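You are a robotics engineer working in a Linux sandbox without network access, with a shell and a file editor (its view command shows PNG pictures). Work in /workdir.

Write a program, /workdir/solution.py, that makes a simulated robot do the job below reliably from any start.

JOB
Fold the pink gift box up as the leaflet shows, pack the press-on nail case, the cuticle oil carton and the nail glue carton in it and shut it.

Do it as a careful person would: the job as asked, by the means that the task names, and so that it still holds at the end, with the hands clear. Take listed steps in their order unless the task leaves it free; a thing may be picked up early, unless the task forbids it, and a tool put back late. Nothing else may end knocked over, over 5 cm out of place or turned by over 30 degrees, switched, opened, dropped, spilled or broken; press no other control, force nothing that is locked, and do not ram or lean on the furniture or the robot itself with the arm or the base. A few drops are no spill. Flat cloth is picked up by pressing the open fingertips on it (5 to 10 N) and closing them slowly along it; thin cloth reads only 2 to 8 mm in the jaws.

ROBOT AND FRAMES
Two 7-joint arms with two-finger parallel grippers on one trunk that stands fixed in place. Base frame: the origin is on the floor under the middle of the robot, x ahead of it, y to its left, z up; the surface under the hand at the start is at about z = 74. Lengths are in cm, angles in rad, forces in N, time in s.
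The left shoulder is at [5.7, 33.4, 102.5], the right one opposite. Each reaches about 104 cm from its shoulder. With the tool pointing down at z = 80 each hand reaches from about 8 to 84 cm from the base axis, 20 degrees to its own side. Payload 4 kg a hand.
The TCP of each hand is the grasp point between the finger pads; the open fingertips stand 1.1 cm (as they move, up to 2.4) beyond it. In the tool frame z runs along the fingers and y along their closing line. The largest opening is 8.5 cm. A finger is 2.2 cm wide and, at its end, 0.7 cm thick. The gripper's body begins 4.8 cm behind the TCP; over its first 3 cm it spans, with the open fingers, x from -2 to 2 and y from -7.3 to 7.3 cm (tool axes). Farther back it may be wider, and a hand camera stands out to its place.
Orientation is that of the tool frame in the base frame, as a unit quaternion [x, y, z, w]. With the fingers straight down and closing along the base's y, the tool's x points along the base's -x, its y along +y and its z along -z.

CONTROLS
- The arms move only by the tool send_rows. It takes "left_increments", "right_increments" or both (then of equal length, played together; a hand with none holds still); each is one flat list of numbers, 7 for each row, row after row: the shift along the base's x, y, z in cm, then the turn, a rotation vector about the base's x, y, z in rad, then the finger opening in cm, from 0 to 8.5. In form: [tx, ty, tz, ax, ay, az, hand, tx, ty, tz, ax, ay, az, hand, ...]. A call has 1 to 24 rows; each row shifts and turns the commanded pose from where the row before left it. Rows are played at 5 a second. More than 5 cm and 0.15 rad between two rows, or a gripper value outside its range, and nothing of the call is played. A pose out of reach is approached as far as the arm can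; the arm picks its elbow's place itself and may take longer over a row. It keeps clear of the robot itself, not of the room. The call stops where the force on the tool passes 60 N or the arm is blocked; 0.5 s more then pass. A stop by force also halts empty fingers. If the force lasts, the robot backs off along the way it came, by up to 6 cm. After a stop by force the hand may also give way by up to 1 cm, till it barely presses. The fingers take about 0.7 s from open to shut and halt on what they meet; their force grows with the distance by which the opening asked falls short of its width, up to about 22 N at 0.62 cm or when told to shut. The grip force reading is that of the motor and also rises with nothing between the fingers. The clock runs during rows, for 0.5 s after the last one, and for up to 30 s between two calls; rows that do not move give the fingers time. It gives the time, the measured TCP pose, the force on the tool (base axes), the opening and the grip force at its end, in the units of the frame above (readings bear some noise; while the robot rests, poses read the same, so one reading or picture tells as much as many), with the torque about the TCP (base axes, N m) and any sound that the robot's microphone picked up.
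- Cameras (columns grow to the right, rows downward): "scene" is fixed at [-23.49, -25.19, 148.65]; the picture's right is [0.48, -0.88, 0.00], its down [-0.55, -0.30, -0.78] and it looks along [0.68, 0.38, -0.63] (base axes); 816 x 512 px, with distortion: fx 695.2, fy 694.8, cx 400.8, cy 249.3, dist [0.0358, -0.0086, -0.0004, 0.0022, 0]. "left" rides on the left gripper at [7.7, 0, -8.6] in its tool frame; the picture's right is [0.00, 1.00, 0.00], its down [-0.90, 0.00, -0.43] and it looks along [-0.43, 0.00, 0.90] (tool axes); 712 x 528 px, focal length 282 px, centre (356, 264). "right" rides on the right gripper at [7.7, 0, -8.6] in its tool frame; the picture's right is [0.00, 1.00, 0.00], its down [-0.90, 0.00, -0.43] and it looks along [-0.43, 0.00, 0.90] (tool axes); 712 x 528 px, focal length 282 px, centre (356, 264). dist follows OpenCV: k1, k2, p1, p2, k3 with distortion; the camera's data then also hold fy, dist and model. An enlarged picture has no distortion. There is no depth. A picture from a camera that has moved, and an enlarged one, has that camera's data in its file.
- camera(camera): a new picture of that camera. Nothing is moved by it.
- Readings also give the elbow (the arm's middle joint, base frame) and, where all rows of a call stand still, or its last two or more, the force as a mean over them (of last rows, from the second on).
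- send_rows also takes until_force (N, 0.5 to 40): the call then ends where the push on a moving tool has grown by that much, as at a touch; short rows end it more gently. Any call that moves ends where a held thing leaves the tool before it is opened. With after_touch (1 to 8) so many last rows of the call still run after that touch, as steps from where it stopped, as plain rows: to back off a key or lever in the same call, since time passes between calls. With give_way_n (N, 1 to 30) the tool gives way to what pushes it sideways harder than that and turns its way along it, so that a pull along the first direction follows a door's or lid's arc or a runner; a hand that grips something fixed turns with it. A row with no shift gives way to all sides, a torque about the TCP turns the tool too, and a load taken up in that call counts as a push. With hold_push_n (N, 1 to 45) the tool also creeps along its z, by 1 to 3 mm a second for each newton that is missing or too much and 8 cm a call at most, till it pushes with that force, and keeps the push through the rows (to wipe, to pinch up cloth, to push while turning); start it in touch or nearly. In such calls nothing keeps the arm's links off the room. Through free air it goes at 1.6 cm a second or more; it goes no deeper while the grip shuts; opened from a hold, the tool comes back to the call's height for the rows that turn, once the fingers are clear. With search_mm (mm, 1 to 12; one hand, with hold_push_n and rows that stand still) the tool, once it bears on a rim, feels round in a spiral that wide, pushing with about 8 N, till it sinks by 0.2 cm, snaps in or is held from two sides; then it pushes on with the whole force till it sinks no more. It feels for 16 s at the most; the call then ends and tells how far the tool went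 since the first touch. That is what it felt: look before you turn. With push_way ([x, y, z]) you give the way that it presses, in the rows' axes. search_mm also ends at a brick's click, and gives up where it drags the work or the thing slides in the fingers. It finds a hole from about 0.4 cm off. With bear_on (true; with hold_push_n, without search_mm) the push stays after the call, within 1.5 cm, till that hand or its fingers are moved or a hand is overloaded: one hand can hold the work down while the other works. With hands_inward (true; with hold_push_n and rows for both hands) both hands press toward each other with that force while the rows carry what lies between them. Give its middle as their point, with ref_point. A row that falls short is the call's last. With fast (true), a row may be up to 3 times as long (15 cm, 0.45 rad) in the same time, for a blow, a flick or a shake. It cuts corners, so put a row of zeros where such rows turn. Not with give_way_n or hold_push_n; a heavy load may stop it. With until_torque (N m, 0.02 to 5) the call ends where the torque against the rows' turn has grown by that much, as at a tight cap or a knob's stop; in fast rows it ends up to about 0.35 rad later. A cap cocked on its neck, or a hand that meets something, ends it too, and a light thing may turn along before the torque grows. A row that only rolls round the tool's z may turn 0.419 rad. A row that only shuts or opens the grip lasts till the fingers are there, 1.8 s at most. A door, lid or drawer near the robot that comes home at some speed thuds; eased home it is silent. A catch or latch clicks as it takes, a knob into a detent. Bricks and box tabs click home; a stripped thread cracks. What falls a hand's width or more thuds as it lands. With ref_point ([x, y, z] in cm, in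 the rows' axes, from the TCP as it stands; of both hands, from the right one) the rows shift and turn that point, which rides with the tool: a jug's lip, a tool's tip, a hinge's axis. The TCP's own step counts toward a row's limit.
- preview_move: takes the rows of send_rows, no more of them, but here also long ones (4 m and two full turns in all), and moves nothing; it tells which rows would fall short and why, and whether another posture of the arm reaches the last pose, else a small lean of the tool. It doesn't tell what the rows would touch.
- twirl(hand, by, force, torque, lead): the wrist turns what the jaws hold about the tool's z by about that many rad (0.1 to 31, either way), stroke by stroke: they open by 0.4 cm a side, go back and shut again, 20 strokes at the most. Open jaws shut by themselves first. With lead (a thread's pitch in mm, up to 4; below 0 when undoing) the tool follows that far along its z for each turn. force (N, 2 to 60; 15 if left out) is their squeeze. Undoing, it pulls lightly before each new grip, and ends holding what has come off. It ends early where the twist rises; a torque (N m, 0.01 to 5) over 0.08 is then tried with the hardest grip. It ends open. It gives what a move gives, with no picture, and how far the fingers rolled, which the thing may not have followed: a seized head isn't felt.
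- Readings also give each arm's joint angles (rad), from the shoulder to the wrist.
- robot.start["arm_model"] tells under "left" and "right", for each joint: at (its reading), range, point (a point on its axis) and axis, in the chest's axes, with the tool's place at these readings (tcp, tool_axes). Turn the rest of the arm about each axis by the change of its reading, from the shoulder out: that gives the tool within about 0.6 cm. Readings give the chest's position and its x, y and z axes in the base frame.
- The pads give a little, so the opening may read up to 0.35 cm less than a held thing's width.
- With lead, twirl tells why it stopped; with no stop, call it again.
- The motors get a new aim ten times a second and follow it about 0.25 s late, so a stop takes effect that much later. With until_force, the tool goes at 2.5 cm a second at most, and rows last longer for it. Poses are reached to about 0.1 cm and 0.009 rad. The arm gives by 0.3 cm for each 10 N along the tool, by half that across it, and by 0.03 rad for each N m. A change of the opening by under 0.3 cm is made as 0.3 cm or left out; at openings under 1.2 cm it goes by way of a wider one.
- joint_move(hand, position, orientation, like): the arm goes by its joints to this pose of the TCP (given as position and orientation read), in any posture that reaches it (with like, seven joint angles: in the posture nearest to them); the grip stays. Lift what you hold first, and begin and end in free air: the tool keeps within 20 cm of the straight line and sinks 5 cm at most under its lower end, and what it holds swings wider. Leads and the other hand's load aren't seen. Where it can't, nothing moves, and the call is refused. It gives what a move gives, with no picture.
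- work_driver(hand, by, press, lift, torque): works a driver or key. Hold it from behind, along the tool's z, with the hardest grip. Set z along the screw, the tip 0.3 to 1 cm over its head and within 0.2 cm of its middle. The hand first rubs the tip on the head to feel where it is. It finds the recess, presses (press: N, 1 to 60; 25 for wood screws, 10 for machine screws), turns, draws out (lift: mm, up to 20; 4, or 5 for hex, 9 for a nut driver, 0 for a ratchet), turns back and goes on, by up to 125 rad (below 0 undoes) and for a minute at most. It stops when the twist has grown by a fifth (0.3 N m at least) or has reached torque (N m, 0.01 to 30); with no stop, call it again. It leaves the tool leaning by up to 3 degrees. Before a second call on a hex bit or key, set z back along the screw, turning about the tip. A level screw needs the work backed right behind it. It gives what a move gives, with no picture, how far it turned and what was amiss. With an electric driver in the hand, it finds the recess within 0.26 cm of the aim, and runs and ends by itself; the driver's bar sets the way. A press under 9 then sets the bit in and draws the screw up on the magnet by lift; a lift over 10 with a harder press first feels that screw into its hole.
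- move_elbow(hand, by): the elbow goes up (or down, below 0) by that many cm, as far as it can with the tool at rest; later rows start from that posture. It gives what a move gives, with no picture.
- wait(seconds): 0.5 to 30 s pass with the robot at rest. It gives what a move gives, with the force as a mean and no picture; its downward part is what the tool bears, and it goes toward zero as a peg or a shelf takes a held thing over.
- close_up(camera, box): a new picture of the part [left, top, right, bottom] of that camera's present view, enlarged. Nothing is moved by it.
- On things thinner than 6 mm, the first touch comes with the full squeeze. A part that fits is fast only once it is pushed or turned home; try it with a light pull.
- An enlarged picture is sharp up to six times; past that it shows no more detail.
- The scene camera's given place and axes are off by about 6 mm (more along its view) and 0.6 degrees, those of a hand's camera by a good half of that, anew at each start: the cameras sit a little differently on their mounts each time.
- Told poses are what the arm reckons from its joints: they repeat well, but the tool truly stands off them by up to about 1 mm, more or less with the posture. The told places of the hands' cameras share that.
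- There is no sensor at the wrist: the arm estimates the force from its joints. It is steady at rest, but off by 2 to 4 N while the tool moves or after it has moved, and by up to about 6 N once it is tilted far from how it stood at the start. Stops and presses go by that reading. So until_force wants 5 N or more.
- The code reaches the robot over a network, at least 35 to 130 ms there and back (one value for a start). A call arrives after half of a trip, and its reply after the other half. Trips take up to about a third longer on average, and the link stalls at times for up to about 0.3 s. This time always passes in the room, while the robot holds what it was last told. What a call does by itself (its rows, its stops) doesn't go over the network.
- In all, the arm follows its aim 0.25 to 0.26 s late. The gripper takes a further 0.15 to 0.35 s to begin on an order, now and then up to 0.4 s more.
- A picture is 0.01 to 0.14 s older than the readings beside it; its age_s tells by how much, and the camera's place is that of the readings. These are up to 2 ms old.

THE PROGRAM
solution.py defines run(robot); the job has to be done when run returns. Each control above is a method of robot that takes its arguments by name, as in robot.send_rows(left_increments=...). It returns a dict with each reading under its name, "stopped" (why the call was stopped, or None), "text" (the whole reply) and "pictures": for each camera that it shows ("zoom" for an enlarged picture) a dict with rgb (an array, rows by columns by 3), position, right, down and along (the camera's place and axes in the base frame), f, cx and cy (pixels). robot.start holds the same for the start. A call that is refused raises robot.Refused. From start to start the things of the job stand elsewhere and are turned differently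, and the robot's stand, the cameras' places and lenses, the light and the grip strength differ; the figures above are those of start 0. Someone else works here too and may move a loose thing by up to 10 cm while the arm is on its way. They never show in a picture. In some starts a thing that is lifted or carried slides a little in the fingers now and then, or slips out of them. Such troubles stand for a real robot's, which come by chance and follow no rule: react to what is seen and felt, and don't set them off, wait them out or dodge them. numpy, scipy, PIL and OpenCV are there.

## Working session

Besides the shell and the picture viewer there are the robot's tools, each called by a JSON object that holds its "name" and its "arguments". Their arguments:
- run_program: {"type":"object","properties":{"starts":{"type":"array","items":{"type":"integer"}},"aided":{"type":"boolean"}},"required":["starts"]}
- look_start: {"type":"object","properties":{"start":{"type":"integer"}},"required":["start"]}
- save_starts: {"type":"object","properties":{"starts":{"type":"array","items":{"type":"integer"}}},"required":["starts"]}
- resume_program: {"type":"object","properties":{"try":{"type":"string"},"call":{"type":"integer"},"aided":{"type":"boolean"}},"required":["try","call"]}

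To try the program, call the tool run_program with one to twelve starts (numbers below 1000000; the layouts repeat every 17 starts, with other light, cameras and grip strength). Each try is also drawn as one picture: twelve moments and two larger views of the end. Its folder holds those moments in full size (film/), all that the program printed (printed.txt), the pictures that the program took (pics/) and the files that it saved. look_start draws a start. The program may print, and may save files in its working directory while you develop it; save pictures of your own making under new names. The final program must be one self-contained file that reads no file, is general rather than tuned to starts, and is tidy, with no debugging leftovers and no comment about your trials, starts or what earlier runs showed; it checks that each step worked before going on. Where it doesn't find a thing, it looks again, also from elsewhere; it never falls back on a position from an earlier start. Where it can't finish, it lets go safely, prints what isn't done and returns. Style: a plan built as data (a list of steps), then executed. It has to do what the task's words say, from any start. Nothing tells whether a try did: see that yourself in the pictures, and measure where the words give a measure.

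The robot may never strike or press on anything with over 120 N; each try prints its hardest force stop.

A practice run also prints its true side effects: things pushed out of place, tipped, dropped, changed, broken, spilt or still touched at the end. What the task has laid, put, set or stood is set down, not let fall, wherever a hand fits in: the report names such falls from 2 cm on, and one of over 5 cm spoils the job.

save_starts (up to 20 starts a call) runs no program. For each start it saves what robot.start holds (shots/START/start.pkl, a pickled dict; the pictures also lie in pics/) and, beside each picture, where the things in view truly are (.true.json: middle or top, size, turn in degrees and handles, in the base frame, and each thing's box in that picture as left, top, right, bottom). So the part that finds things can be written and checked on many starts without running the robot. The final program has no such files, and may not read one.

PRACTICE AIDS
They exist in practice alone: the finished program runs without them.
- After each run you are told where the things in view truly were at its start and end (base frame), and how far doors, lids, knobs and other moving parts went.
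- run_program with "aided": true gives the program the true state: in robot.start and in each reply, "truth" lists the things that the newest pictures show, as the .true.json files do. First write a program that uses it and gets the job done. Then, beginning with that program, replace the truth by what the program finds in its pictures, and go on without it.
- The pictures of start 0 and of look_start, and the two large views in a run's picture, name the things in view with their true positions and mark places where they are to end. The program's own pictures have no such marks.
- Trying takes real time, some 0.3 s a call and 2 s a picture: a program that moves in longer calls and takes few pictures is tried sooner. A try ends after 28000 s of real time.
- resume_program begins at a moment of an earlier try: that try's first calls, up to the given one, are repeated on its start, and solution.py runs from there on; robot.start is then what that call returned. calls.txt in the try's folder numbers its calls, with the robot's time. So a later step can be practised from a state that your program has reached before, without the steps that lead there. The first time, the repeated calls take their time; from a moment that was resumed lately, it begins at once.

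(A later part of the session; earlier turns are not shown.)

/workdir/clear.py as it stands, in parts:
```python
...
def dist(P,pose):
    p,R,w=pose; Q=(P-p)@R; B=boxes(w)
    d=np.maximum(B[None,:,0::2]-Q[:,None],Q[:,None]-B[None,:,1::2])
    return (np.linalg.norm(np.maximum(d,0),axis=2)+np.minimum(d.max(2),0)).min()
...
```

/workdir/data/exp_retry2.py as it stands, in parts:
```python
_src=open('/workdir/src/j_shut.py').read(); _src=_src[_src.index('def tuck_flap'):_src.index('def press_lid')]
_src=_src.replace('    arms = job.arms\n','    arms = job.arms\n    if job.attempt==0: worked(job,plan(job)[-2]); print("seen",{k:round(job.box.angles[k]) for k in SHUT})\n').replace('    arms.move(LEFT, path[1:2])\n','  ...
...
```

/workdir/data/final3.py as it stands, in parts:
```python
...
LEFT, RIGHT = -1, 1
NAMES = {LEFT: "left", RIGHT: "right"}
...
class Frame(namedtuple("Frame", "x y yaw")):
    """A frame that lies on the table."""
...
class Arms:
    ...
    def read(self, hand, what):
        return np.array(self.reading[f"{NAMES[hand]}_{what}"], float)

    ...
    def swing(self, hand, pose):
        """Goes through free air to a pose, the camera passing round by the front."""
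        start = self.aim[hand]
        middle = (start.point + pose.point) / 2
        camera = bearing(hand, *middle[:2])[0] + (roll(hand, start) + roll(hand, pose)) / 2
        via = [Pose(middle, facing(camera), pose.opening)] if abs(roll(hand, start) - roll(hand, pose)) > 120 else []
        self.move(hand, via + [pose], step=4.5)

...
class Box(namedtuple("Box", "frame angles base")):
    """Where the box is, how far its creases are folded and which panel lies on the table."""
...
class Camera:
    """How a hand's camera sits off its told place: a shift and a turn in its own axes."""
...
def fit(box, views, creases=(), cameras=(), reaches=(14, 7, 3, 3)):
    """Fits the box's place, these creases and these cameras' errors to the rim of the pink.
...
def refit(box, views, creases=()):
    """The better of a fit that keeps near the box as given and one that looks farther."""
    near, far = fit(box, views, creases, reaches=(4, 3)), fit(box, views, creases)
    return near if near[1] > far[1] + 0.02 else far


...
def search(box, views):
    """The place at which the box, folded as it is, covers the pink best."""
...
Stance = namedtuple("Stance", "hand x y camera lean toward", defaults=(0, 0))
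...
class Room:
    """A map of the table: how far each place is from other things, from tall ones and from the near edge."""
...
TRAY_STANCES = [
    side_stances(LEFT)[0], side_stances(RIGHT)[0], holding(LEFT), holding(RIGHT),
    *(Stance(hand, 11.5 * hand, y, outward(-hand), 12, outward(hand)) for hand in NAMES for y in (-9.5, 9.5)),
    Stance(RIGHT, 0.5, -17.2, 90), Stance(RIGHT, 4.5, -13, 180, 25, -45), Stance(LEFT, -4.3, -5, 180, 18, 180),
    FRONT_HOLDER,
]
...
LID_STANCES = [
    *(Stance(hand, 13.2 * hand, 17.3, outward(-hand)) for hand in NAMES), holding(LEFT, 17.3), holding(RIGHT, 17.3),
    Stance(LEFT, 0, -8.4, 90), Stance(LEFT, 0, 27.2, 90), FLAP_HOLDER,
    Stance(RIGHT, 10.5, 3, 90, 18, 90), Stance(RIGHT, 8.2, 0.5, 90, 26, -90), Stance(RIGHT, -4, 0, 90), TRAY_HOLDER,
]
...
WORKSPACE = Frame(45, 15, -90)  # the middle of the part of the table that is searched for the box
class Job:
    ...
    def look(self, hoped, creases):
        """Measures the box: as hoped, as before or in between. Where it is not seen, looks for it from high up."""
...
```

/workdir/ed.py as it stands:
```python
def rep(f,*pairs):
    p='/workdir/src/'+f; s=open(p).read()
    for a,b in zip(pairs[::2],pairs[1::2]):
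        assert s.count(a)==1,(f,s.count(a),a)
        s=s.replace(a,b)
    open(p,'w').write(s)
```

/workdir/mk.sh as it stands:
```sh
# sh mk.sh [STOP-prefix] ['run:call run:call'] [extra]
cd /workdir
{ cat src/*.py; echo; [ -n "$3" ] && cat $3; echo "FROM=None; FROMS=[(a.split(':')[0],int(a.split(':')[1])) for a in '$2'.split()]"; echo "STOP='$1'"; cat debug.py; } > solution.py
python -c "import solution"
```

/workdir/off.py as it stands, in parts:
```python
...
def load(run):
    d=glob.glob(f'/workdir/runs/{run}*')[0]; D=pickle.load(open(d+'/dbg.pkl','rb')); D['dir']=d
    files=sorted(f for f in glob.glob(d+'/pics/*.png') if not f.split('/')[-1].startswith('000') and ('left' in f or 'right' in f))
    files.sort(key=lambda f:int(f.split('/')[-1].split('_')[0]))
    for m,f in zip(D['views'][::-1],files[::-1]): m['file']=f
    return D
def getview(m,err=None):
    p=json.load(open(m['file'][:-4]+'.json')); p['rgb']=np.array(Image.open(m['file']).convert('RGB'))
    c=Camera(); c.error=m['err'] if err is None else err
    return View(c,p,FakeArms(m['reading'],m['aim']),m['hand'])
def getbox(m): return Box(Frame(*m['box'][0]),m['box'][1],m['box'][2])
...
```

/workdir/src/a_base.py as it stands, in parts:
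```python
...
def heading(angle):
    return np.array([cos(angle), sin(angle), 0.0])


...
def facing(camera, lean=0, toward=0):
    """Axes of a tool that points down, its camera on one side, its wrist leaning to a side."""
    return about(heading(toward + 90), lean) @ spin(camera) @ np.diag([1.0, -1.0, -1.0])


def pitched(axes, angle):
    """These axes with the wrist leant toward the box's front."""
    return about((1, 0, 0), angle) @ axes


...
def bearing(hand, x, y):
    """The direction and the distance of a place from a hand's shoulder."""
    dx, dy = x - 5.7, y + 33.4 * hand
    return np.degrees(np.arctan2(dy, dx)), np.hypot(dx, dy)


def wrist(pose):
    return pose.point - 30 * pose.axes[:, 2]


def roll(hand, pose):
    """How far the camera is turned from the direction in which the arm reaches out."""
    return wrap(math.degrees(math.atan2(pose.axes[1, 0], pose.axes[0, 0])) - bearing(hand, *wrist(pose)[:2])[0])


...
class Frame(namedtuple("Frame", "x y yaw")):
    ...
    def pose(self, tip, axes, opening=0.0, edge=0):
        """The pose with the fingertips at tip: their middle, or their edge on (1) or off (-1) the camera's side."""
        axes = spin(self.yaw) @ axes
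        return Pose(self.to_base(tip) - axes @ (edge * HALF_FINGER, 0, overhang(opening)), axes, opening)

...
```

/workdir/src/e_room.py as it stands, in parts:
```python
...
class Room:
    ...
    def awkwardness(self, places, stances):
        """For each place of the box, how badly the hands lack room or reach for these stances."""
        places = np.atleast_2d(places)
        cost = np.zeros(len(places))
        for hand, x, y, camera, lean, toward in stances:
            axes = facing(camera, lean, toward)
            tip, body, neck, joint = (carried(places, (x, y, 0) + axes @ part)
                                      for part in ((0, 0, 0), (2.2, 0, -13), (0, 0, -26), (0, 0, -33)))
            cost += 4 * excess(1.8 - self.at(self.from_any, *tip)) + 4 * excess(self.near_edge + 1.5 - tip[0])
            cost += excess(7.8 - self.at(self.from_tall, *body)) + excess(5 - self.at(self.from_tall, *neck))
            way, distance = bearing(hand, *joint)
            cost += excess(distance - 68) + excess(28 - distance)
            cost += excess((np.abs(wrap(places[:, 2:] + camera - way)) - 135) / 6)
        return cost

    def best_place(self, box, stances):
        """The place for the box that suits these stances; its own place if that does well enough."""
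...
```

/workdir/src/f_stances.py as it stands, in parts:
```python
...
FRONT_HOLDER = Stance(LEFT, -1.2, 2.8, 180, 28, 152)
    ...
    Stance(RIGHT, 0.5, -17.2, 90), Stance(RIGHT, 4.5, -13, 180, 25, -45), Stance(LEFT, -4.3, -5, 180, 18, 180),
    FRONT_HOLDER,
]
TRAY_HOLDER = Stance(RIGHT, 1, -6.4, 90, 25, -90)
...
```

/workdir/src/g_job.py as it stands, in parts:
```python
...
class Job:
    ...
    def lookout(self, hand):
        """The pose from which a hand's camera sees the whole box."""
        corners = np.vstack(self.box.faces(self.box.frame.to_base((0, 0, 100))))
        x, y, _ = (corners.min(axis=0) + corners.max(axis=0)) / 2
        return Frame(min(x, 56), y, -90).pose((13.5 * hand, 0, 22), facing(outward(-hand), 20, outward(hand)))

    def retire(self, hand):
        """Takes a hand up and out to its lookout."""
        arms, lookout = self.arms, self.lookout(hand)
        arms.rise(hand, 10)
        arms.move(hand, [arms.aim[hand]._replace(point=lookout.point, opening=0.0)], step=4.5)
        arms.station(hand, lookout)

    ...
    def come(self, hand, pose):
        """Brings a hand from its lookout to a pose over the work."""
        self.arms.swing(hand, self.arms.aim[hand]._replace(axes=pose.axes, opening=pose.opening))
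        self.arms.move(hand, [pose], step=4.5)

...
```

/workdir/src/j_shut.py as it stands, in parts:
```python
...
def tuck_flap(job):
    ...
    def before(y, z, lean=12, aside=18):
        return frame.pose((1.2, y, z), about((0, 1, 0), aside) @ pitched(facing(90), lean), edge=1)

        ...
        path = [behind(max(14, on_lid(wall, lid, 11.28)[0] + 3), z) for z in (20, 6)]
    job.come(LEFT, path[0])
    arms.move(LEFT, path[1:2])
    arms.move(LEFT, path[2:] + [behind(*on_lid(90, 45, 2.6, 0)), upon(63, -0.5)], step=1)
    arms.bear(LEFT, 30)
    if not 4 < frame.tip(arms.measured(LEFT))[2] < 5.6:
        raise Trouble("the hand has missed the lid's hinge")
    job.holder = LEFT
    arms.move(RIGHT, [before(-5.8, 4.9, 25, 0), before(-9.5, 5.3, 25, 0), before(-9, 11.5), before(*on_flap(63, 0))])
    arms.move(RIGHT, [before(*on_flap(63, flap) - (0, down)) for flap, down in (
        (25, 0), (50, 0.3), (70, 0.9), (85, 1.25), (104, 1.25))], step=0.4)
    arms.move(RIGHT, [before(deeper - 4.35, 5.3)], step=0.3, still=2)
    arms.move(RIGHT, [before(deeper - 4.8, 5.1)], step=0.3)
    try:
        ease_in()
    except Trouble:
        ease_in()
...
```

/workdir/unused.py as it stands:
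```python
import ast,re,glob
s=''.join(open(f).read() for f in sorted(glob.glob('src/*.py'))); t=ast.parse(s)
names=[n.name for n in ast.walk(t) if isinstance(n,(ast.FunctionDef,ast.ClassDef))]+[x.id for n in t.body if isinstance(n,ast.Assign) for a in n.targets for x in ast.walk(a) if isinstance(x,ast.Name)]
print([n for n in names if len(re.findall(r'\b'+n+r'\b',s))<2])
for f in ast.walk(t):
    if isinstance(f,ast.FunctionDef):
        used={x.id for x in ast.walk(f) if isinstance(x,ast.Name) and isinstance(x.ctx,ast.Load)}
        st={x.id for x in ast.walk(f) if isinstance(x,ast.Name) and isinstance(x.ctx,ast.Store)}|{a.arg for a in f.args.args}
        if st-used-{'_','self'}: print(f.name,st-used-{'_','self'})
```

```bash
cd /workdir; sed -n '/^def set_tray_down/,$p' src/h_fold.py; for r in runs/088*; do grep -h 'set_tray_down' $r/log.txt | grep ' r\[' | sed 's/.*q\[/[/; s/gap.*//' | tr -d ' ' | tr '\n' ' '; echo $r; done | cut -c1-260; awk '$1>284 && $1<312' runs/102_start435514/calls.txt | awk '{printf "%s:%s:%s ", $1,$2,$4}'
```

```text
def set_tray_down(job):
    """Takes the tipped tray by its side wall and lays it flat, which raises the back wall and the lid."""
    arms, tipped = job.arms, job.box.angles["back wall"]

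    def at(tilt, opening, back=0.0):
        axes = pitched(facing(90), 26 - tilt)
        tip = np.array([0, 6.15, 0.15]) + pitched(np.array([8.15, -5.6, 1.9]), -tilt) - back * axes[:, 2]
        return job.box.frame.pose(tip, axes, opening)

    job.come(RIGHT, at(tipped, 4, 7))
    grip_wall(arms, RIGHT, at(tipped, 4, 0.3))
    arms.move(RIGHT, [at(tilt, 0) for tilt in np.linspace(tipped, 0, 8)])
    arms.shift(RIGHT, opening=3.0, still=3)


[0.6,1.0,0.2,0.5,-0.3,2.0,-0.4] [0.7,1.1,0.2,0.7,-0.3,1.7,-0.4] [0.7,1.1,0.2,0.9,-0.3,1.5,-0.4] [1.3,0.8,0.6,1.9,-0.3,0.2,-0.6] [1.3,0.8,0.6,1.9,-0.3,0.2,-0.6] runs/088_start153000
[0.5,0.7,0.2,1.0,-0.2,1.7,-0.2] [0.6,0.8,0.2,1.2,-0.3,1.5,-0.3] [0.6,0.9,0.2,1.3,-0.3,1.3,-0.2] [1.2,0.7,0.5,2.2,-0.2,-0.0,-0.6] [1.2,0.7,0.5,2.2,-0.2,-0.0,-0.6] runs/088_start155948
[0.6,1.0,0.2,0.4,-0.3,2.0,-0.4] [0.7,1.1,0.2,0.6,-0.3,1.7,-0.5] [0.7,1.1,0.2,0.8,-0.3,1.5,-0.4] [1.3,0.8,0.6,1.8,-0.2,0.3,-0.7] [1.3,0.8,0.6,1.8,-0.2,0.3,-0.7] runs/088_start158884
[0.6,1.1,0.2,0.3,-0.3,2.0,-0.4] [0.7,1.1,0.2,0.5,-0.3,1.8,-0.5] [0.7,1.1,0.2,0.8,-0.3,1.5,-0.5] [1.3,0.8,0.6,1.8,-0.2,0.3,-0.8] [1.3,0.8,0.6,1.8,-0.2,0.3,-0.7] runs/088_start161827
[0.5,0.8,0.2,0.8,-0.2,1.8,-0.3] [0.6,0.9,0.1,1.0,-0.2,1.6,-0.4] [0.6,1.0,0.1,1.1,-0.3,1.4,-0.3] [1.3,0.7,0.5,2.1,-0.1,0.1,-0.7] [1.3,0.7,0.5,2.1,-0.1,0.1,-0.7] runs/088_start164770
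[0.5,0.9,0.2,0.6,-0.3,1.9,-0.3] [0.6,1.0,0.2,0.8,-0.3,1.6,-0.4] [0.7,1.0,0.2,1.0,-0.3,1.4,-0.4] [1.3,0.8,0.5,2.0,-0.1,0.2,-0.7] [1.3,0.8,0.5,2.0,-0.1,0.2,-0.7] runs/088_start167719
[0.7,1.1,0.2,0.3,-0.3,2.1,-0.6] [0.8,1.2,0.1,0.4,-0.3,1.8,-0.6] [0.8,1.2,0.1,0.7,-0.3,1.6,-0.6] [1.4,0.9,0.5,1.7,-0.0,0.4,-1.0] [1.4,0.9,0.5,1.7,-0.0,0.4,-1.0] runs/088_start170647
[0.6,1.1,0.2,0.3,-0.3,2.1,-0.5] [0.7,1.2,0.1,0.4,-0.2,1.8,-0.6] [0.7,1.1,0.1,0.7,-0.2,1.6,-0.5] [1.4,0.8,0.5,1.8,-0.1,0.3,-0.9] [1.4,0.8,0.5,1.8,-0.1,0.3,-0.9] runs/088_start173590
[0.6,1.0,0.2,0.6,-0.3,1.9,-0.4] [0.7,1.0,0.2,0.8,-0.3,1.7,-0.4] [0.7,1.0,0.2,1.0,-0.3,1.5,-0.4] [1.3,0.8,0.5,1.9,-0.2,0.2,-0.7] [1.3,0.8,0.5,1.9,-0.2,0.2,-0.7] runs/088_start176533
[0.5,0.8,0.2,0.8,-0.2,1.8,-0.3] [0.6,0.9,0.1,1.0,-0.2,1.6,-0.4] [0.6,1.0,0.1,1.1,-0.3,1.4,-0.4] [1.3,0.7,0.5,2.1,-0.1,0.1,-0.7] [1.3,0.7,0.5,2.1,-0.1,0.1,-0.7] runs/088_start179478
[0.5,1.1,-0.2,0.3,-0.0,2.0,-0.5] [0.6,1.2,-0.2,0.4,-0.0,1.8,-0.6] [0.6,1.2,-0.2,0.7,0.0,1.6,-0.6] [1.2,0.8,0.3,1.8,0.4,0.3,-1.2] [1.2,0.8,0.3,1.8,0.4,0.3,-1.2] runs/088_start182418
runs/088_start185363
285:688.1:camera 286:690.4:send_rows 287:692.5:send_rows 288:694.5:send_rows 289:696.5:send_rows 290:698.8:send_rows 291:702.4:send_rows 292:703.6:send_rows 293:706.0:send_rows 294:709.6:wait 295:712.0:send_rows 296:712.8:send_rows 297:714.2:send_rows 298:715.9:joint_move 299:717.3:send_rows 300:718.9:send_rows 301:727.9:joint_move 302:728.0:camera 303:728.1:camera 304:734.3:send_rows 305:735.1:send_rows 306:736.4:send_rows 307:737.2:send_rows 308:738.1:send_rows 309:743.6:joint_move 310:743.7:camera 311:743.9:camera 
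```

```bash
cd /workdir; cat > solution.py <<'E'
def run(robot):
    r=robot.start
    print(r['text'][:900])
E
echo ok
```

```text
ok
```

```bash
cd /workdir; python - <<'E'
from ed import rep
rep('a_base.py','''def roll(hand, pose):
''','''def within_reach(hand, pose):
    """A pose high over the table, drawn toward the shoulder if the arm would have to stretch for it."""
    way, distance = bearing(hand, *wrist(pose)[:2])
    return pose._replace(point=pose.point - max(0, distance - 64) * heading(way))


def roll(hand, pose):
''')
rep('g_job.py','''[arms.aim[hand]._replace(point=lookout.point, opening=0.0)]''','''[within_reach(hand, arms.aim[hand]._replace(point=lookout.point, opening=0.0))]''',
'''self.arms.swing(hand, self.arms.aim[hand]._replace(axes=pose.axes, opening=pose.opening))''','''self.arms.swing(hand, within_reach(hand, pose._replace(point=self.arms.aim[hand].point)))''')
rep('h_fold.py','pitched(facing(90), 26 - tilt)','pitched(facing(90), 26 + min(10, 5 * job.attempt) - tilt)')
rep('j_shut.py','before(-9.5, 5.3, 25, 0)','before(-9.3, 5.3, 15, 9)')
E
cat src/*.py > solution.py; awk 'length>120' solution.py
python - <<'E'
import glob,re,collections
# the least elbow bend (joint 4) and the largest, per step and caller, over the debug runs
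lo=collections.defaultdict(list)
for f in glob.glob('/workdir/runs/088*/log.txt'):
    step=''
    for l in open(f):
        if l.startswith('=='): step=l[3:].strip()
        for h,q in re.findall(r' ([lr])\[[^q]*q\[([^]]*)\]',l):
            lo[step[:22],l.split()[1][:28],h].append(float(q.split(',')[3]))
for k,v in sorted(lo.items(),key=lambda kv:min(kv[1]))[:16]: print(k,min(v))
print()
for k,v in sorted(lo.items(),key=lambda kv:-max(kv[1]))[:8]: print(k,max(v))
E
grep '^#' runs/088_start182418/log.txt | cut -c1-40 | sed -n 12,15p
```

```text
('folding in the right e', 'fold_ears', 'r') 0.3
('locking the front wall', 'retire<withdraw', 'r') 0.3
('setting the tray down', 'swing<come<set_tray_down', 'r') 0.3
('setting the tray down', 'come<set_tray_down', 'r') 0.4
('raising the front wall', 'swing<come<lift_edge', 'r') 0.5
('raising the right side', 'swing<come<lift_edge', 'r') 0.6
('raising the right side', 'retire<withdraw', 'r') 0.6
('folding the right wing', 'come<lift_edge<fold_up', 'r') 0.6
('folding the right wing', 'lift_edge<fold_up<fold_wing', 'r') 0.6
('folding the right wing', 'fold_up<fold_wing', 'r') 0.6
('folding the right wing', 'shift<rise<retire', 'r') 0.6
('folding the flap', 'come<lift_edge<fold_up', 'l') 0.7
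('folding the flap', 'fold_up<fold_flap', 'l') 0.7
('folding the flap', 'shift<rise<retire', 'l') 0.7
('folding the right wing', 'feel<lower<lift_edge', 'r') 0.7
('folding the right wing', 'feel<lift_edge<fold_up', 'r') 0.7

('locking the front wall', 'lock_front_wall', 'r') 2.5
('creasing the back wall', 'crease_back_wall', 'l') 2.5
('locking the front wall', 'come<lock_front_wall', 'r') 2.4
('creasing the back wall', 'come<crease_back_wall', 'l') 2.4
('packing the nail glue ', 'pick<pack', 'r') 2.4
('packing the nail glue ', 'feel<lower<pick', 'r') 2.4
('packing the nail glue ', 'shift<pick<pack', 'r') 2.4
('packing the nail glue ', 'carry<pack', 'r') 2.4
#279 folding the flap: flap~58 @45,16,-8
#304 folding the right wing: Rw~94 @45,1
#315 setting the tray down: @45,16,-84 g
#339 packing the press-on n: @45,17,-84 
```

```bash
cd /workdir; sed -n '/^def fold_ears/,/^def raise_front/p;/^def crease_back_wall/,/^def fold_wing/p' src/h_fold.py; grep -E ' fold_ears .* r\[.*q\[[^,]*,[^,]*,[^,]*, 0\.[0-6],' runs/088*/log.txt | sed 's/F\[.*q\[/q[/; s/gap.*//; s/runs.088_start//; s/.log.txt//' | cut -c1-120; grep -E 'q\[[^,]*,[^,]*,[^,]*, 2\.5,' runs/088*/log.txt | sed 's/F\[.*q\[/q[/; s/gap.*//; s/runs.088_start//; s/.log.txt//' | cut -c1-130; python -c "
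import pickle,glob
s=pickle.load(open(glob.glob('shots/*/start.pkl')[0],'rb')); print([j['range'] for j in s['arm_model']['right']['joints']] if 'joints' in s['arm_model']['right'] else s['arm_model']['right'].keys())"
```

```text
def fold_ears(job, hand):
    """Swings both ears of a side wall inward, then sets that wall upright again."""
    arms, axes = job.arms, facing(outward(-hand), 12, outward(hand))
    job.hold(job.box.frame, holding(-hand))

    def at(end, angle, gap=0.0, up=1.6):
        along, normal = np.array([-sin(angle), end * cos(angle)]), np.array([cos(angle), end * sin(angle)])
        finger = 1.1 * abs(normal[0]) + 1.27 * abs(normal[1]) - min(0.15 * normal[0], 0.57 * normal[0])
        x, y = (8.25, 5.8 * end) + 3.3 * along + (0.15 + finger + gap) * normal
        return job.box.frame.pose((hand * x, y, up), axes)

    def beside(x, up):
        return job.box.frame.pose((hand * x, 0, up), axes, edge=1)

    job.come(hand, at(-1, -40, 1, 7.6))
    for end, name in (-1, "front"), (1, "back"):
        start = min(-40, job.box.angles[f"{NAMES[hand]} {name} ear"] - 8)
        inward = [at(end, angle) for angle in np.linspace(start, 160, 18)]
        arms.move(hand, [at(end, start, 1, 7.6), at(end, start, 1)] + inward, still=2)
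        arms.wait(3)
        arms.move(hand, [at(end, angle) for angle in np.linspace(160, 70, 6)] + [at(end, 65, 1), at(end, 65, 1, 7.6)])
    arms.move(hand, [beside(10.5, 8), beside(10.5, 2.8), beside(7.9, 2.8)], step=1.5)
    arms.wait(2)
    arms.move(hand, [beside(10.5, 2.8)])


def on_inner_wall(raised, bent, along):
    """The y and z of a point on the inner wall's outer face, the front wall raised and the inner wall bent from it."""
    def way(angle):
        return np.array([-cos(angle), sin(angle)])

    return (np.array([-6.15, 0.15]) + 4.31 * way(raised) + 0.69 * way(raised + bent / 4)
            + along * way(raised + bent) + 0.15 * way(raised + bent - 90))


def raise_front_wall(job):
def crease_back_wall(job):
    """Holds the lid flat and tips the tray up over the back wall's crease."""
    job.hold(job.box.frame, holding(RIGHT, 18, 1))

    def at(tilt, into=0.3, up=0.0):
        tip = np.array([-0.8, 6.15, 0.15 + up]) + pitched(np.array([0, into - 12.45, 3.0]), -tilt)
        return job.box.frame.pose(tip, pitched(facing(90), 10 - tilt / 4.5), edge=1)

    start = job.box.angles.get("back wall", 0) * (job.box.base == "back wall")
    job.come(LEFT, at(start, -1, 6))
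    job.arms.move(LEFT, [at(start, -1), at(start)])
    job.arms.move(LEFT, [at(tilt) for tilt in np.linspace(start + 5, 92, 18)], step=1.2)
    job.arms.wait(3)
    job.arms.move(LEFT, [at(tilt) for tilt in np.linspace(92, 50, 8)] + [at(45, -2), at(45, -2, 3)], step=1.5)


def fold_wing(job, hand):
170647:120 fold_ears  r[6.31 9.65 7.54] q[0.7, 1.3, -0.1, 0.3, -0.0, 1.4, 0.9] 
155948:165 lock_front_wall  r[  4.27 -15.97   4.98] q[0.1, 0.6, -0.7, 2.5, -0.6, -0.4, 1.6] 
170647:221 crease_back_wall  l[-0.78 -7.17  2.94] q[0.6, 0.5, 0.1, 2.5, 0.3, 0.1, -0.9] 
dict_keys(['at', 'range', 'point', 'axis', 'slides', 'tcp', 'tool_axes'])
```

```bash
cd /workdir; cat > t17.py <<'E'
from off import *
src=open('src/e_room.py').read()
G={}
for lim in (68,66):
    g=dict(globals()); exec(src.replace('distance - 68',f'distance - {lim}'),g); G[lim]=g['Room']
out=[]
for d in sorted(glob.glob('runs/088*')):
    S=load(d[5:])['states']; line=f"{int(d.split('start')[1])%17:2d}"
    for tag,st in (('raising the',TRAY_STANCES),('locking',LID_STANCES)):
        s=[S[n] for n in sorted(S) if S[n]['next'].startswith(tag)][0]; box=Box(Frame(*s['box'][0]),s['box'][1],s['box'][2])
        for lim in G:
            r=G[lim].__new__(G[lim]); r.__dict__=s['room']; p=r.best_place(box,st); line+=f" | {p.x:.0f},{p.y:.0f},{p.yaw:.0f} {r.awkwardness(p,st)[0]:.1f}"
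    out.append(line)
print('\n'.join(sorted(out)))
E
python t17.py
```

```text
 0 | 45,11,-85 0.0 | 45,11,-85 0.0 | 44,12,-85 0.0 | 42,12,-85 0.0
 1 | 49,25,-85 0.0 | 49,24,-90 0.0 | 41,20,-85 0.0 | 40,18,-85 0.0
 2 | 45,18,-85 0.1 | 45,18,-85 0.1 | 44,14,-85 0.0 | 39,16,-85 0.0
 3 | 45,19,-85 0.0 | 45,19,-85 0.0 | 43,17,-85 0.0 | 42,15,-85 0.0
 4 | 45,16,-85 0.0 | 45,16,-85 0.0 | 44,15,-85 0.0 | 42,15,-85 0.0
 5 | 43,16,-90 0.0 | 43,16,-90 0.0 | 43,11,-85 0.0 | 41,11,-85 0.0
 6 | 43,9,-90 0.0 | 43,9,-90 0.0 | 42,7,-85 0.0 | 40,7,-85 0.0
 7 | 48,1,-90 0.0 | 48,1,-90 0.0 | 40,2,-85 0.0 | 38,3,-85 0.0
 8 | 48,18,-85 0.0 | 48,18,-85 0.0 | 44,16,-85 0.0 | 42,15,-85 0.0
 9 | 44,7,-85 0.0 | 44,7,-85 0.0 | 42,7,-85 0.0 | 40,7,-85 0.0
12 | 45,15,-85 0.0 | 45,15,-85 0.0 | 43,13,-85 0.0 | 42,13,-85 0.0
14 | 45,10,-85 0.0 | 45,10,-85 0.0 | 43,10,-85 0.0 | 41,10,-85 0.0
```

```bash
cd /workdir; cat > t17.py <<'E'
from off import *
out=[]
for d in sorted(glob.glob('runs/088*')):
    S=load(d[5:])['states']; line=f"{int(d.split('start')[1])%17:2d}"
    s=[S[n] for n in sorted(S) if S[n]['next'].startswith('raising the')][0]; box=Box(Frame(*s['box'][0]),s['box'][1],s['box'][2])
    r=Room.__new__(Room); r.__dict__=s['room']
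    for extra in ([],[Stance(RIGHT,8.5,9.5,180,12,0)],[Stance(RIGHT,7.5,9.5,180,12,0)]):
        st=TRAY_STANCES+extra; p=r.best_place(box,st)
        w=wrist(p.pose((6.3,9.65,7.6),facing(180,12,0)))
        line+=f" | {p.x:.0f},{p.y:.0f},{p.yaw:.0f} {r.awkwardness(p,st)[0]:.1f} d{math.dist(w,(5.7,-33.4,102.5)):.1f}"
    out.append(line)
print('\n'.join(sorted(out)))
E
python t17.py
```

```text
 0 | 45,11,-85 0.0 d60.5 | 45,11,-85 0.0 d60.5 | 45,11,-85 0.0 d60.5
 1 | 49,25,-85 0.0 d72.0 | 49,22,-85 0.0 d70.1 | 49,24,-90 0.0 d69.9
 2 | 45,18,-85 0.1 d64.5 | 45,18,-85 0.1 d64.5 | 45,18,-85 0.1 d64.5
 3 | 45,19,-85 0.0 d65.1 | 45,19,-85 0.0 d65.1 | 45,19,-85 0.0 d65.1
 4 | 45,16,-85 0.0 d63.3 | 45,16,-85 0.0 d63.3 | 45,16,-85 0.0 d63.3
 5 | 43,16,-90 0.0 d60.4 | 43,16,-90 0.0 d60.4 | 43,16,-90 0.0 d60.4
 6 | 43,9,-90 0.0 d56.4 | 43,9,-90 0.0 d56.4 | 43,9,-90 0.0 d56.4
 7 | 48,1,-90 0.0 d57.2 | 48,1,-90 0.0 d57.2 | 48,1,-90 0.0 d57.2
 8 | 48,18,-85 0.0 d66.9 | 48,18,-85 0.0 d66.9 | 48,18,-85 0.0 d66.9
 9 | 44,7,-85 0.0 d57.6 | 44,7,-85 0.0 d57.6 | 44,7,-85 0.0 d57.6
12 | 45,15,-85 0.0 d62.7 | 45,15,-85 0.0 d62.7 | 45,15,-85 0.0 d62.7
14 | 45,10,-85 0.0 d60.0 | 45,10,-85 0.0 d60.0 | 45,10,-85 0.0 d60.0
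```

```bash
cd /workdir; python - <<'E'
from ed import rep
rep('f_stances.py','''    FRONT_HOLDER,
]''','''    Stance(RIGHT, 8.5, 9.5, 180, 12, 0), FRONT_HOLDER,
]''')
E
cat > data/exp_look.py <<'E'
_std=set_tray_down
def set_tray_down(job):
    if job.attempt==0: job.look(job.box,['back wall'])
    _std(job)
E
sh mk.sh '' '088_start182418:304' data/exp_look.py
```

```text
(no output)
```

{"name": "resume_program", "arguments": {"try": "102_start435514", "call": 303}}

```text
start 435514: the program ran to its end; ended at 869 s after 63 calls; force stops 0; side effects: none; picture: runs/103_start435514/film.png
truly, at the start (base frame, cm): pink gift box middle [52.8, 23.2, 74.1], turned -105.0 degrees; press-on nail case middle [45.3, -18.6, 75.6], turned 117.0 degrees; pink gift box inside top [53.0, 23.1, 74.3], turned -105.0 degrees; cuticle oil carton middle [41.7, -11.4, 75.8], turned 27.0 degrees; nail glue carton middle [38.7, -5.3, 75.6], turned 27.0 degrees; order board middle [42.1, -12.1, 74.4], turned 27.0 degrees; pink gift box front wall middle [44.8, 25.3, 74.1], turned to -0.0 degrees (shut 90.0, open 0.0); pink gift box wall top middle [42.4, 26.0, 74.1], turned to -0.0 degrees (shut 90.0, open 0.0); pink gift box inner wall middle [40.0, 26.6, 74.1], turned to -0.0 degrees (shut 90.0, open 0.0); pink gift box right side middle [50.1, 13.2, 74.1], turned to 0.0 degrees (shut 90.0, open 0.0); pink gift box right front ear middle [41.9, 15.4, 74.1], turned to -0.0 degrees (shut 90.0, open 0.0); pink gift box left side middle [55.5, 33.1, 74.1], turned to 0.0 degrees (shut 90.0, open 0.0); pink gift box back wall middle [60.8, 21.0, 74.1], turned to -0.0 degrees (shut 90.0, open 0.0); pink gift box left front ear middle [47.3, 35.3, 74.1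], turned to -0.0 degrees (shut 90.0, open 0.0); pink gift box right back ear middle [58.1, 11.1, 74.1], turned to 0.0 degrees (shut 90.0, open 0.0); pink gift box left back ear middle [63.5, 30.9, 74.1], turned to 0.0 degrees (shut 90.0, open 0.0)
truly, at the end (base frame, cm): pink gift box middle [45.1, 16.7, 74.1], turned -84.0 degrees; press-on nail case middle [45.5, 20.5, 75.1], turned 93.0 degrees; pink gift box inside top [45.3, 16.7, 74.3], turned -84.0 degrees; cuticle oil carton middle [41.7, -11.4, 75.8], turned 27.0 degrees; nail glue carton middle [38.7, -5.3, 75.6], turned 27.0 degrees; pink gift box left lid wing middle [56.9, 25.5, 82.3], turned to 93.6 degrees (shut 90.0, open 0.0); pink gift box right lid wing middle [58.4, 10.3, 82.2], turned to 92.5 degrees (shut 90.0, open 0.0); pink gift box lid flap middle [62.4, 18.4, 86.4], turned to 55.4 degrees (shut 90.0, open 0.0); pink gift box right side middle [45.9, 8.5, 76.3], turned to 89.8 degrees (shut 90.0, open 0.0); pink gift box lid middle [58.5, 18.0, 80.9], turned to 0.0 degrees (shut 90.0, open 0.0); pink gift box left back ear middle [50.5, 22.9, 76.3], turned to 85.8 degrees (shut 90.0, open 0.0); pink gift box right back ear middle [51.7, 11.6, 76.3], turned to 85.7 degrees (shut 90.0, open 0.0); pink gift box left side middle [44.3, 24.8, 76.3], turned to 89.8 degrees (shut 90.0, open 0.0); pink gift box wall top middle [39.3, 16.1, 78.4], turned to 91.3 degrees (shut 90.0, open 0.0); pink gift box back wall middle [52.8, 17.4, 75.6], turned to 42.7 degrees (shut 90.0, open 0.0); pink gift box inner wall middle [39.7, 16.1, 76.3], turned to 87.8 degrees (shut 90.0, open 0.0)
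truly, parts that move: pink gift box front wall turns from 90 (shut) to 0 (open) degrees: -0 at the start, -0.2 to 90.8 on the way, 89.3 at the end; pink gift box wall top turns from 90 (shut) to 0 (open) degrees: -0 at the start, -0 to 93.8 on the way, 91.3 at the end; pink gift box inner wall turns from 90 (shut) to 0 (open) degrees: -0 at the start, -0 to 126.4 on the way, 87.8 at the end; pink gift box right side turns from 90 (shut) to 0 (open) degrees: 0 at the start, 0 to 156.6 on the way, 89.8 at the end; pink gift box right front ear turns from 90 (shut) to 0 (open) degrees: -0 at the start, -64.8 to 146.3 on the way, 89.5 at the end; pink gift box left side turns from 90 (shut) to 0 (open) degrees: 0 at the start, 0 to 159.2 on the way, 89.8 at the end; pink gift box back wall turns from 90 (shut) to 0 (open) degrees: -0 at the start, -0.2 to 90.7 on the way, 42.7 at the end; pink gift box left front ear turns from 90 (shut) to 0 (open) degrees: -0 at the start, -73.6 to 147.4 on the way, 89.5 at the end
#327 setting the tray down: Ls~91 Rs~87 Lfe~87 Rfe~84 Lbe~88 Rbe~86 fw~89 wt~93 iw~87 bw~42 flap~58 Lw~95 Rw~94 @45,17,-85 g(9, 0) F(4, 313)
#367 packing the press-on n: @45,17,-85 g((1.6), 347) F(4, 352)
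Giving up: the box does not look as it should.
Not done: packing the press-on nail case, packing the cuticle oil carton, packing the nail glue carton, tucking the flap in, pressing the lid home
calls 367 t 868 real 102
```

```bash
cd /workdir; cat > t18.py <<'E'
from off import *
ref=load('101')['views']; d='runs/102_start435514'
fs=sorted((f for f in glob.glob(d+'/pics/*.png') if ('left' in f or 'right' in f) and not f.split('/')[-1].startswith('000')),key=lambda f:int(f.split('/')[-1].split('_')[0]))[:6]
cams={h:Camera() for h in NAMES}; V=[]
for m,f in zip(load('088_start182418')['views'][:6],fs):
    v=getview(dict(m,file=f)); v.camera=cams[m['hand']]; V.append(v)
box=search(Box(WORKSPACE,{},'floor'),V[:2]); box=fit(search(box,V[:4]),V[:4])[0]; box,q=fit(fit(box,V)[0],V,cameras=list(cams.values()))
M=[m for m in load('103')['views'] if m['by']=='recognise']
for h in NAMES: print(cams[h].error,[m['err'] for m in M if m['hand']==h][0])
for a,b in zip(M[::2],M[1::2]):
    print(a['n'],a['step'][:20],'borrowed',round(refit(getbox(a),[getview(a),getview(b)])[1],2),'own',round(refit(getbox(a),[getview(m,cams[m['hand']].error) for m in (a,b)])[1],2))
E
python t18.py
```

```text
[ 0.34  0.01  0.2  -0.24 -0.15  0.3 ] [ 0.21  0.02  0.24 -0.15  0.03  0.02]
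[-0.24 -0.08  0.38  0.04 -0.12  0.28] [-0.13  0.34 -0.59  0.07 -0.39 -0.05]
307 setting the tray dow borrowed 0.56 own 0.87
318 setting the tray dow borrowed 0.25 own 0.33
326 setting the tray dow borrowed 0.23 own 0.27
350 packing the press-on borrowed 0.54 own 0.83
358 packing the press-on borrowed 0.53 own 0.81
366 packing the press-on borrowed 0.55 own 0.78
```

```bash
cd /workdir; cat src/*.py > solution.py; cp solution.py data/final4.py; python -c "import solution"; awk 'length>120' solution.py | wc -l; python unused.py; python -c "print([(s,s%17) for s in [510000+5117*i+i for i in range(17)]])"
```

```text
0
['run']
has_room {'side'}
[(510000, 0), (515118, 1), (520236, 2), (525354, 3), (530472, 4), (535590, 5), (540708, 6), (545826, 7), (550944, 8), (556062, 9), (561180, 10), (566298, 11), (571416, 12), (576534, 13), (581652, 14), (586770, 15), (591888, 16)]
```

{"name": "run_program", "arguments": {"starts": [515118,520236,525354,530472,535590,545826,550944,566298,571416,576534,586770,591888]}}

```text
start 515118: the program ran to its end; ended at 1046 s after 453 calls; force stops 0; side effects: none; picture: runs/104_start515118/film.png
truly, at the start (base frame, cm): pink gift box middle [52.4, 28.2, 74.1], turned -127.0 degrees; press-on nail case middle [52.6, -1.2, 75.6], turned -96.0 degrees; pink gift box inside top [52.5, 28.1, 74.3], turned -127.0 degrees; cuticle oil carton middle [51.7, -9.2, 75.8], turned 174.0 degrees; nail glue carton middle [50.9, -15.9, 75.6], turned 174.0 degrees; order board middle [51.8, -8.4, 74.4], turned 174.0 degrees; pink gift box front wall middle [45.7, 33.2, 74.1], turned to -0.0 degrees (shut 90.0, open 0.0); pink gift box wall top middle [43.7, 34.7, 74.1], turned to -0.0 degrees (shut 90.0, open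 0.0); pink gift box right front ear middle [39.4, 25.1, 74.1], turned to -0.0 degrees (shut 90.0, open 0.0); pink gift box inner wall middle [41.8, 36.2, 74.1], turned to -0.0 degrees (shut 90.0, open 0.0); pink gift box right side middle [46.2, 19.9, 74.1], turned to 0.0 degrees (shut 90.0, open 0.0); pink gift box left front ear middle [51.7, 41.6, 74.1], turned to -0.0 degrees (shut 90.0, open 0.0); pink gift box back wall middle [59.0, 23.2, 74.1], turned to -0.0 degrees (shut 90.0, open 0.0); pink gift box left side middle [58.6, 36.4, 74.1], turned to 0.0 degrees (shut 90.0, open 0.0); pink gift box right back ear middle [52.8, 15.0, 74.1], turned to 0.0 degrees (shut 90.0, open 0.0); pink gift box left back ear middle [65.2, 31.4, 74.1], turned to 0.0 degrees (shut 90.0, open 0.0)
truly, at the end (base frame, cm): pink gift box middle [43.9, 17.5, 74.1], turned -84.0 degrees; pink gift box inside top [44.1, 17.5, 74.3], turned -84.0 degrees; pink gift box left lid wing middle [43.7, 25.2, 76.5], turned to 91.5 degrees (shut 90.0, open 0.0); pink gift box left side middle [43.1, 25.6, 76.3], turned to 89.8 degrees (shut 90.0, open 0.0); pink gift box right lid wing middle [45.2, 9.9, 76.5], turned to 91.2 degrees (shut 90.0, open 0.0); pink gift box right side middle [44.7, 9.4, 76.3], turned to 89.8 degrees (shut 90.0, open 0.0); pink gift box lid middle [44.6, 17.6, 78.1], turned to 96.0 degrees (shut 90.0, open 0.0); pink gift box wall top middle [38.1, 16.9, 78.4], turned to 90.8 degrees (shut 90.0, open 0.0); pink gift box inner wall middle [38.5, 17.0, 76.3], turned to 88.2 degrees (shut 90.0, open 0.0); pink gift box back wall middle [50.2, 18.1, 76.3], turned to 87.3 degrees (shut 90.0, open 0.0); pink gift box front wall middle [37.8, 16.9, 76.3], turned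 to 89.3 degrees (shut 90.0, open 0.0); pink gift box lid flap middle [38.9, 17.0, 76.1], turned to 83.4 degrees (shut 90.0, open 0.0); order board middle [51.8, -8.4, 74.4], turned 174.0 degrees
truly, parts that move: pink gift box front wall turns from 90 (shut) to 0 (open) degrees: -0 at the start, -0.2 to 90.7 on the way, 89.3 at the end; pink gift box wall top turns from 90 (shut) to 0 (open) degrees: -0 at the start, -0 to 93.7 on the way, 90.8 at the end; pink gift box right front ear turns from 90 (shut) to 0 (open) degrees: -0 at the start, -65.5 to 146.8 on the way, 89.5 at the end; pink gift box inner wall turns from 90 (shut) to 0 (open) degrees: -0 at the start, -0 to 126 on the way, 88.2 at the end; pink gift box right side turns from 90 (shut) to 0 (open) degrees: 0 at the start, 0 to 156.9 on the way, 89.8 at the end; pink gift box left front ear turns from 90 (shut) to 0 (open) degrees: -0 at the start, -71.7 to 146.9 on the way, 89.5 at the end; pink gift box back wall turns from 90 (shut) to 0 (open) degrees: -0 at the start, -0.2 to 90.6 on the way, 87.3 at the end; pink gift box left side turns from 90 (shut) to 0 (open) degrees: 0 at the start, 0 to 158.7 on the way, 89.8 at the end
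folding the left wing: not done yet
The box is folded, packed and shut.

start 520236: the program ran to its end; ended at 986 s after 426 calls; force stops 0; side effects: none; picture: runs/104_start520236/film.png
truly, at the start (base frame, cm): pink gift box middle [41.5, 17.7, 74.1], turned -85.0 degrees; press-on nail case middle [29.7, -11.3, 75.6], turned 25.0 degrees; pink gift box inside top [41.6, 17.7, 74.3], turned -85.0 degrees; cuticle oil carton middle [36.9, -7.9, 75.8], turned -65.0 degrees; nail glue carton middle [43.1, -5.0, 75.6], turned -65.0 degrees; pink gift box back wall middle [49.8, 18.5, 74.1], turned to -0.0 degrees (shut 90.0, open 0.0); pink gift box lid middle [57.5, 19.2, 74.1], turned to -0.0 degrees (shut 90.0, open 0.0); pink gift box left back ear middle [48.7, 28.7, 74.1], turned to 0.0 degrees (shut 90.0, open 0.0); pink gift box left lid wing middle [56.9, 28.5, 74.1], turned to 0.0 degrees (shut 90.0, open 0.0); pink gift box left side middle [40.5, 28.0, 74.1], turned to 0.0 degrees (shut 90.0, open 0.0); pink gift box right back ear middle [50.6, 8.2, 74.1], turned to 0.0 degrees (shut 90.0, open 0.0); pink gift box right lid wing middle [58.6, 10.0, 74.1], turned to 0.0 degrees (shut 90.0, open 0.0); pink gift box lid flap middle [64.8, 19.9, 74.1], turned to 0.0 degrees (shut 90.0, open 0.0); pink gift box right side middle [42.4, 7.4, 74.1], turned to 0.0 degrees (shut 90.0, open 0.0); pink gift box front wall middle [33.2, 16.9, 74.1], turned to -0.0 degrees (shut 90.0, open 0.0); pink gift box left front ear middle [32.0, 27.2, 74.1], turned to -0.0 degrees (shut 90.0, open 0.0)
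truly, at the end (base frame, cm): pink gift box middle [44.9, 14.4, 74.1], turned -84.0 degrees; pink gift box inside top [45.1, 14.4, 74.3], turned -84.0 degrees; pink gift box left lid wing middle [44.7, 22.1, 76.5], turned to 93.0 degrees (shut 90.0, open 0.0); pink gift box left side middle [44.1, 22.5, 76.3], turned to 90.1 degrees (shut 90.0, open 0.0); pink gift box right lid wing middle [46.2, 6.9, 76.5], turned to 91.9 degrees (shut 90.0, open 0.0); pink gift box right side middle [45.7, 6.3, 76.3], turned to 89.8 degrees (shut 90.0, open 0.0); pink gift box lid middle [45.6, 14.5, 78.1], turned to 96.0 degrees (shut 90.0, open 0.0); pink gift box wall top middle [39.1, 13.8, 78.4], turned to 91.3 degrees (shut 90.0, open 0.0); pink gift box inner wall middle [39.4, 13.9, 76.3], turned to 88.9 degrees (shut 90.0, open 0.0); pink gift box front wall middle [38.8, 13.8, 76.3], turned to 89.4 degrees (shut 90.0, open 0.0); pink gift box back wall middle [51.1, 15.0, 76.3], turned to 87.3 degrees (shut 90.0, open 0.0); pink gift box lid flap middle [39.9, 13.9, 76.1], turned to 82.0 degrees (shut 90.0, open 0.0); order board middle [36.2, -8.2, 74.4], turned -65.0 degrees; gift box leaflet middle [73.0, 54.6, 87.3], turned -99.0 degrees
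truly, parts that move: pink gift box back wall turns from 90 (shut) to 0 (open) degrees: -0 at the start, -0.2 to 90.6 on the way, 87.3 at the end; pink gift box lid turns from 90 (shut) to 0 (open) degrees: -0 at the start, -0.3 to 96.2 on the way, 96 at the end; pink gift box left back ear turns from 90 (shut) to 0 (open) degrees: 0 at the start, -72.7 to 148.5 on the way, 89.4 at the end; pink gift box left lid wing turns from 90 (shut) to 0 (open) degrees: 0 at the start, 0 to 164.1 on the way, 93 at the end; pink gift box left side turns from 90 (shut) to 0 (open) degrees: 0 at the start, 0 to 159 on the way, 90.1 at the end; pink gift box right back ear turns from 90 (shut) to 0 (open) degrees: 0 at the start, -70.1 to 147.6 on the way, 89.4 at the end; pink gift box right lid wing turns from 90 (shut) to 0 (open) degrees: 0 at the start, 0 to 162.8 on the way, 91.9 at the end; pink gift box lid flap turns from 90 (shut) to 0 (open) degrees: 0 at the start, 0 to 101.8 on the way, 82 at the end
The box is folded, packed and shut.

start 525354: the program ran to its end; ended at 986 s after 426 calls; force stops 0; side effects: none; picture: runs/104_start525354/film.png
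truly, at the start (base frame, cm): pink gift box middle [42.5, 17.4, 74.1], turned -95.0 degrees; press-on nail case middle [48.3, -4.4, 75.6], turned -107.0 degrees; pink gift box inside top [42.7, 17.4, 74.3], turned -95.0 degrees; cuticle oil carton middle [46.0, -12.1, 75.8], turned 163.0 degrees; nail glue carton middle [44.0, -18.6, 75.6], turned 163.0 degrees; pink gift box back wall middle [50.8, 16.6, 74.1], turned to -0.0 degrees (shut 90.0, open 0.0); pink gift box left back ear middle [51.7, 26.9, 74.1], turned to 0.0 degrees (shut 90.0, open 0.0); pink gift box left side middle [43.5, 27.7, 74.1], turned to 0.0 degrees (shut 90.0, open 0.0); pink gift box left lid wing middle [59.7, 25.1, 74.1], turned to 0.0 degrees (shut 90.0, open 0.0); pink gift box lid middle [58.5, 15.9, 74.1], turned to -0.0 degrees (shut 90.0, open 0.0); pink gift box right back ear middle [49.7, 6.4, 74.1], turned to 0.0 degrees (shut 90.0, open 0.0); pink gift box front wall middle [34.2, 18.2, 74.1], turned to -0.0 degrees (shut 90.0, open 0.0); pink gift box left front ear middle [35.0, 28.5, 74.1], turned to -0.0 degrees (shut 90.0, open 0.0); pink gift box right side middle [41.5, 7.1, 74.1], turned to 0.0 degrees (shut 90.0, open 0.0); pink gift box right lid wing middle [57.9, 6.6, 74.1], turned to 0.0 degrees (shut 90.0, open 0.0); pink gift box lid flap middle [65.9, 15.2, 74.1], turned to 0.0 degrees (shut 90.0, open 0.0)
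truly, at the end (base frame, cm): pink gift box middle [44.0, 17.2, 74.1], turned -85.0 degrees; pink gift box inside top [44.1, 17.2, 74.3], turned -85.0 degrees; pink gift box left lid wing middle [43.8, 24.8, 76.5], turned to 93.5 degrees (shut 90.0, open 0.0); pink gift box left side middle [43.2, 25.3, 76.3], turned to 90.0 degrees (shut 90.0, open 0.0); pink gift box right lid wing middle [45.2, 9.6, 76.5], turned to 90.7 degrees (shut 90.0, open 0.0); pink gift box right side middle [44.7, 9.1, 76.3], turned to 89.8 degrees (shut 90.0, open 0.0); pink gift box lid middle [44.7, 17.2, 78.1], turned to 96.0 degrees (shut 90.0, open 0.0); pink gift box wall top middle [38.1, 16.6, 78.4], turned to 90.8 degrees (shut 90.0, open 0.0); pink gift box back wall middle [50.2, 17.8, 76.3], turned to 87.3 degrees (shut 90.0, open 0.0); pink gift box inner wall middle [38.5, 16.7, 76.3], turned to 88.2 degrees (shut 90.0, open 0.0); pink gift box front wall middle [37.8, 16.6, 76.3], turned to 89.3 degrees (shut 90.0, open 0.0); pink gift box lid flap middle [39.0, 16.7, 76.1], turned to 83.4 degrees (shut 90.0, open 0.0); order board middle [46.2, -11.3, 74.4], turned 163.0 degrees; gift box leaflet middle [75.6, 57.8, 87.3], turned -86.0 degrees
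truly, parts that move: pink gift box back wall turns from 90 (shut) to 0 (open) degrees: -0 at the start, -0.3 to 90.7 on the way, 87.3 at the end; pink gift box left back ear turns from 90 (shut) to 0 (open) degrees: 0 at the start, -75.7 to 147 on the way, 89.4 at the end; pink gift box left side turns from 90 (shut) to 0 (open) degrees: 0 at the start, 0 to 159.9 on the way, 90 at the end; pink gift box left lid wing turns from 90 (shut) to 0 (open) degrees: 0 at the start, 0 to 164.7 on the way, 93.5 at the end; pink gift box lid turns from 90 (shut) to 0 (open) degrees: -0 at the start, -0.2 to 96.2 on the way, 96 at the end; pink gift box right back ear turns from 90 (shut) to 0 (open) degrees: 0 at the start, -65 to 147.7 on the way, 89.4 at the end; pink gift box front wall turns from 90 (shut) to 0 (open) degrees: -0 at the start, -0 to 90.7 on the way, 89.3 at the end; pink gift box left front ear turns from 90 (shut) to 0 (open) degrees: -0 at the start, -75.8 to 146.1 on the way, 89.5 at the end
The box is folded, packed and shut.

start 530472: the program ran to its end; ended at 977 s after 443 calls; force stops 0; side effects: none; picture: runs/104_start530472/film.png
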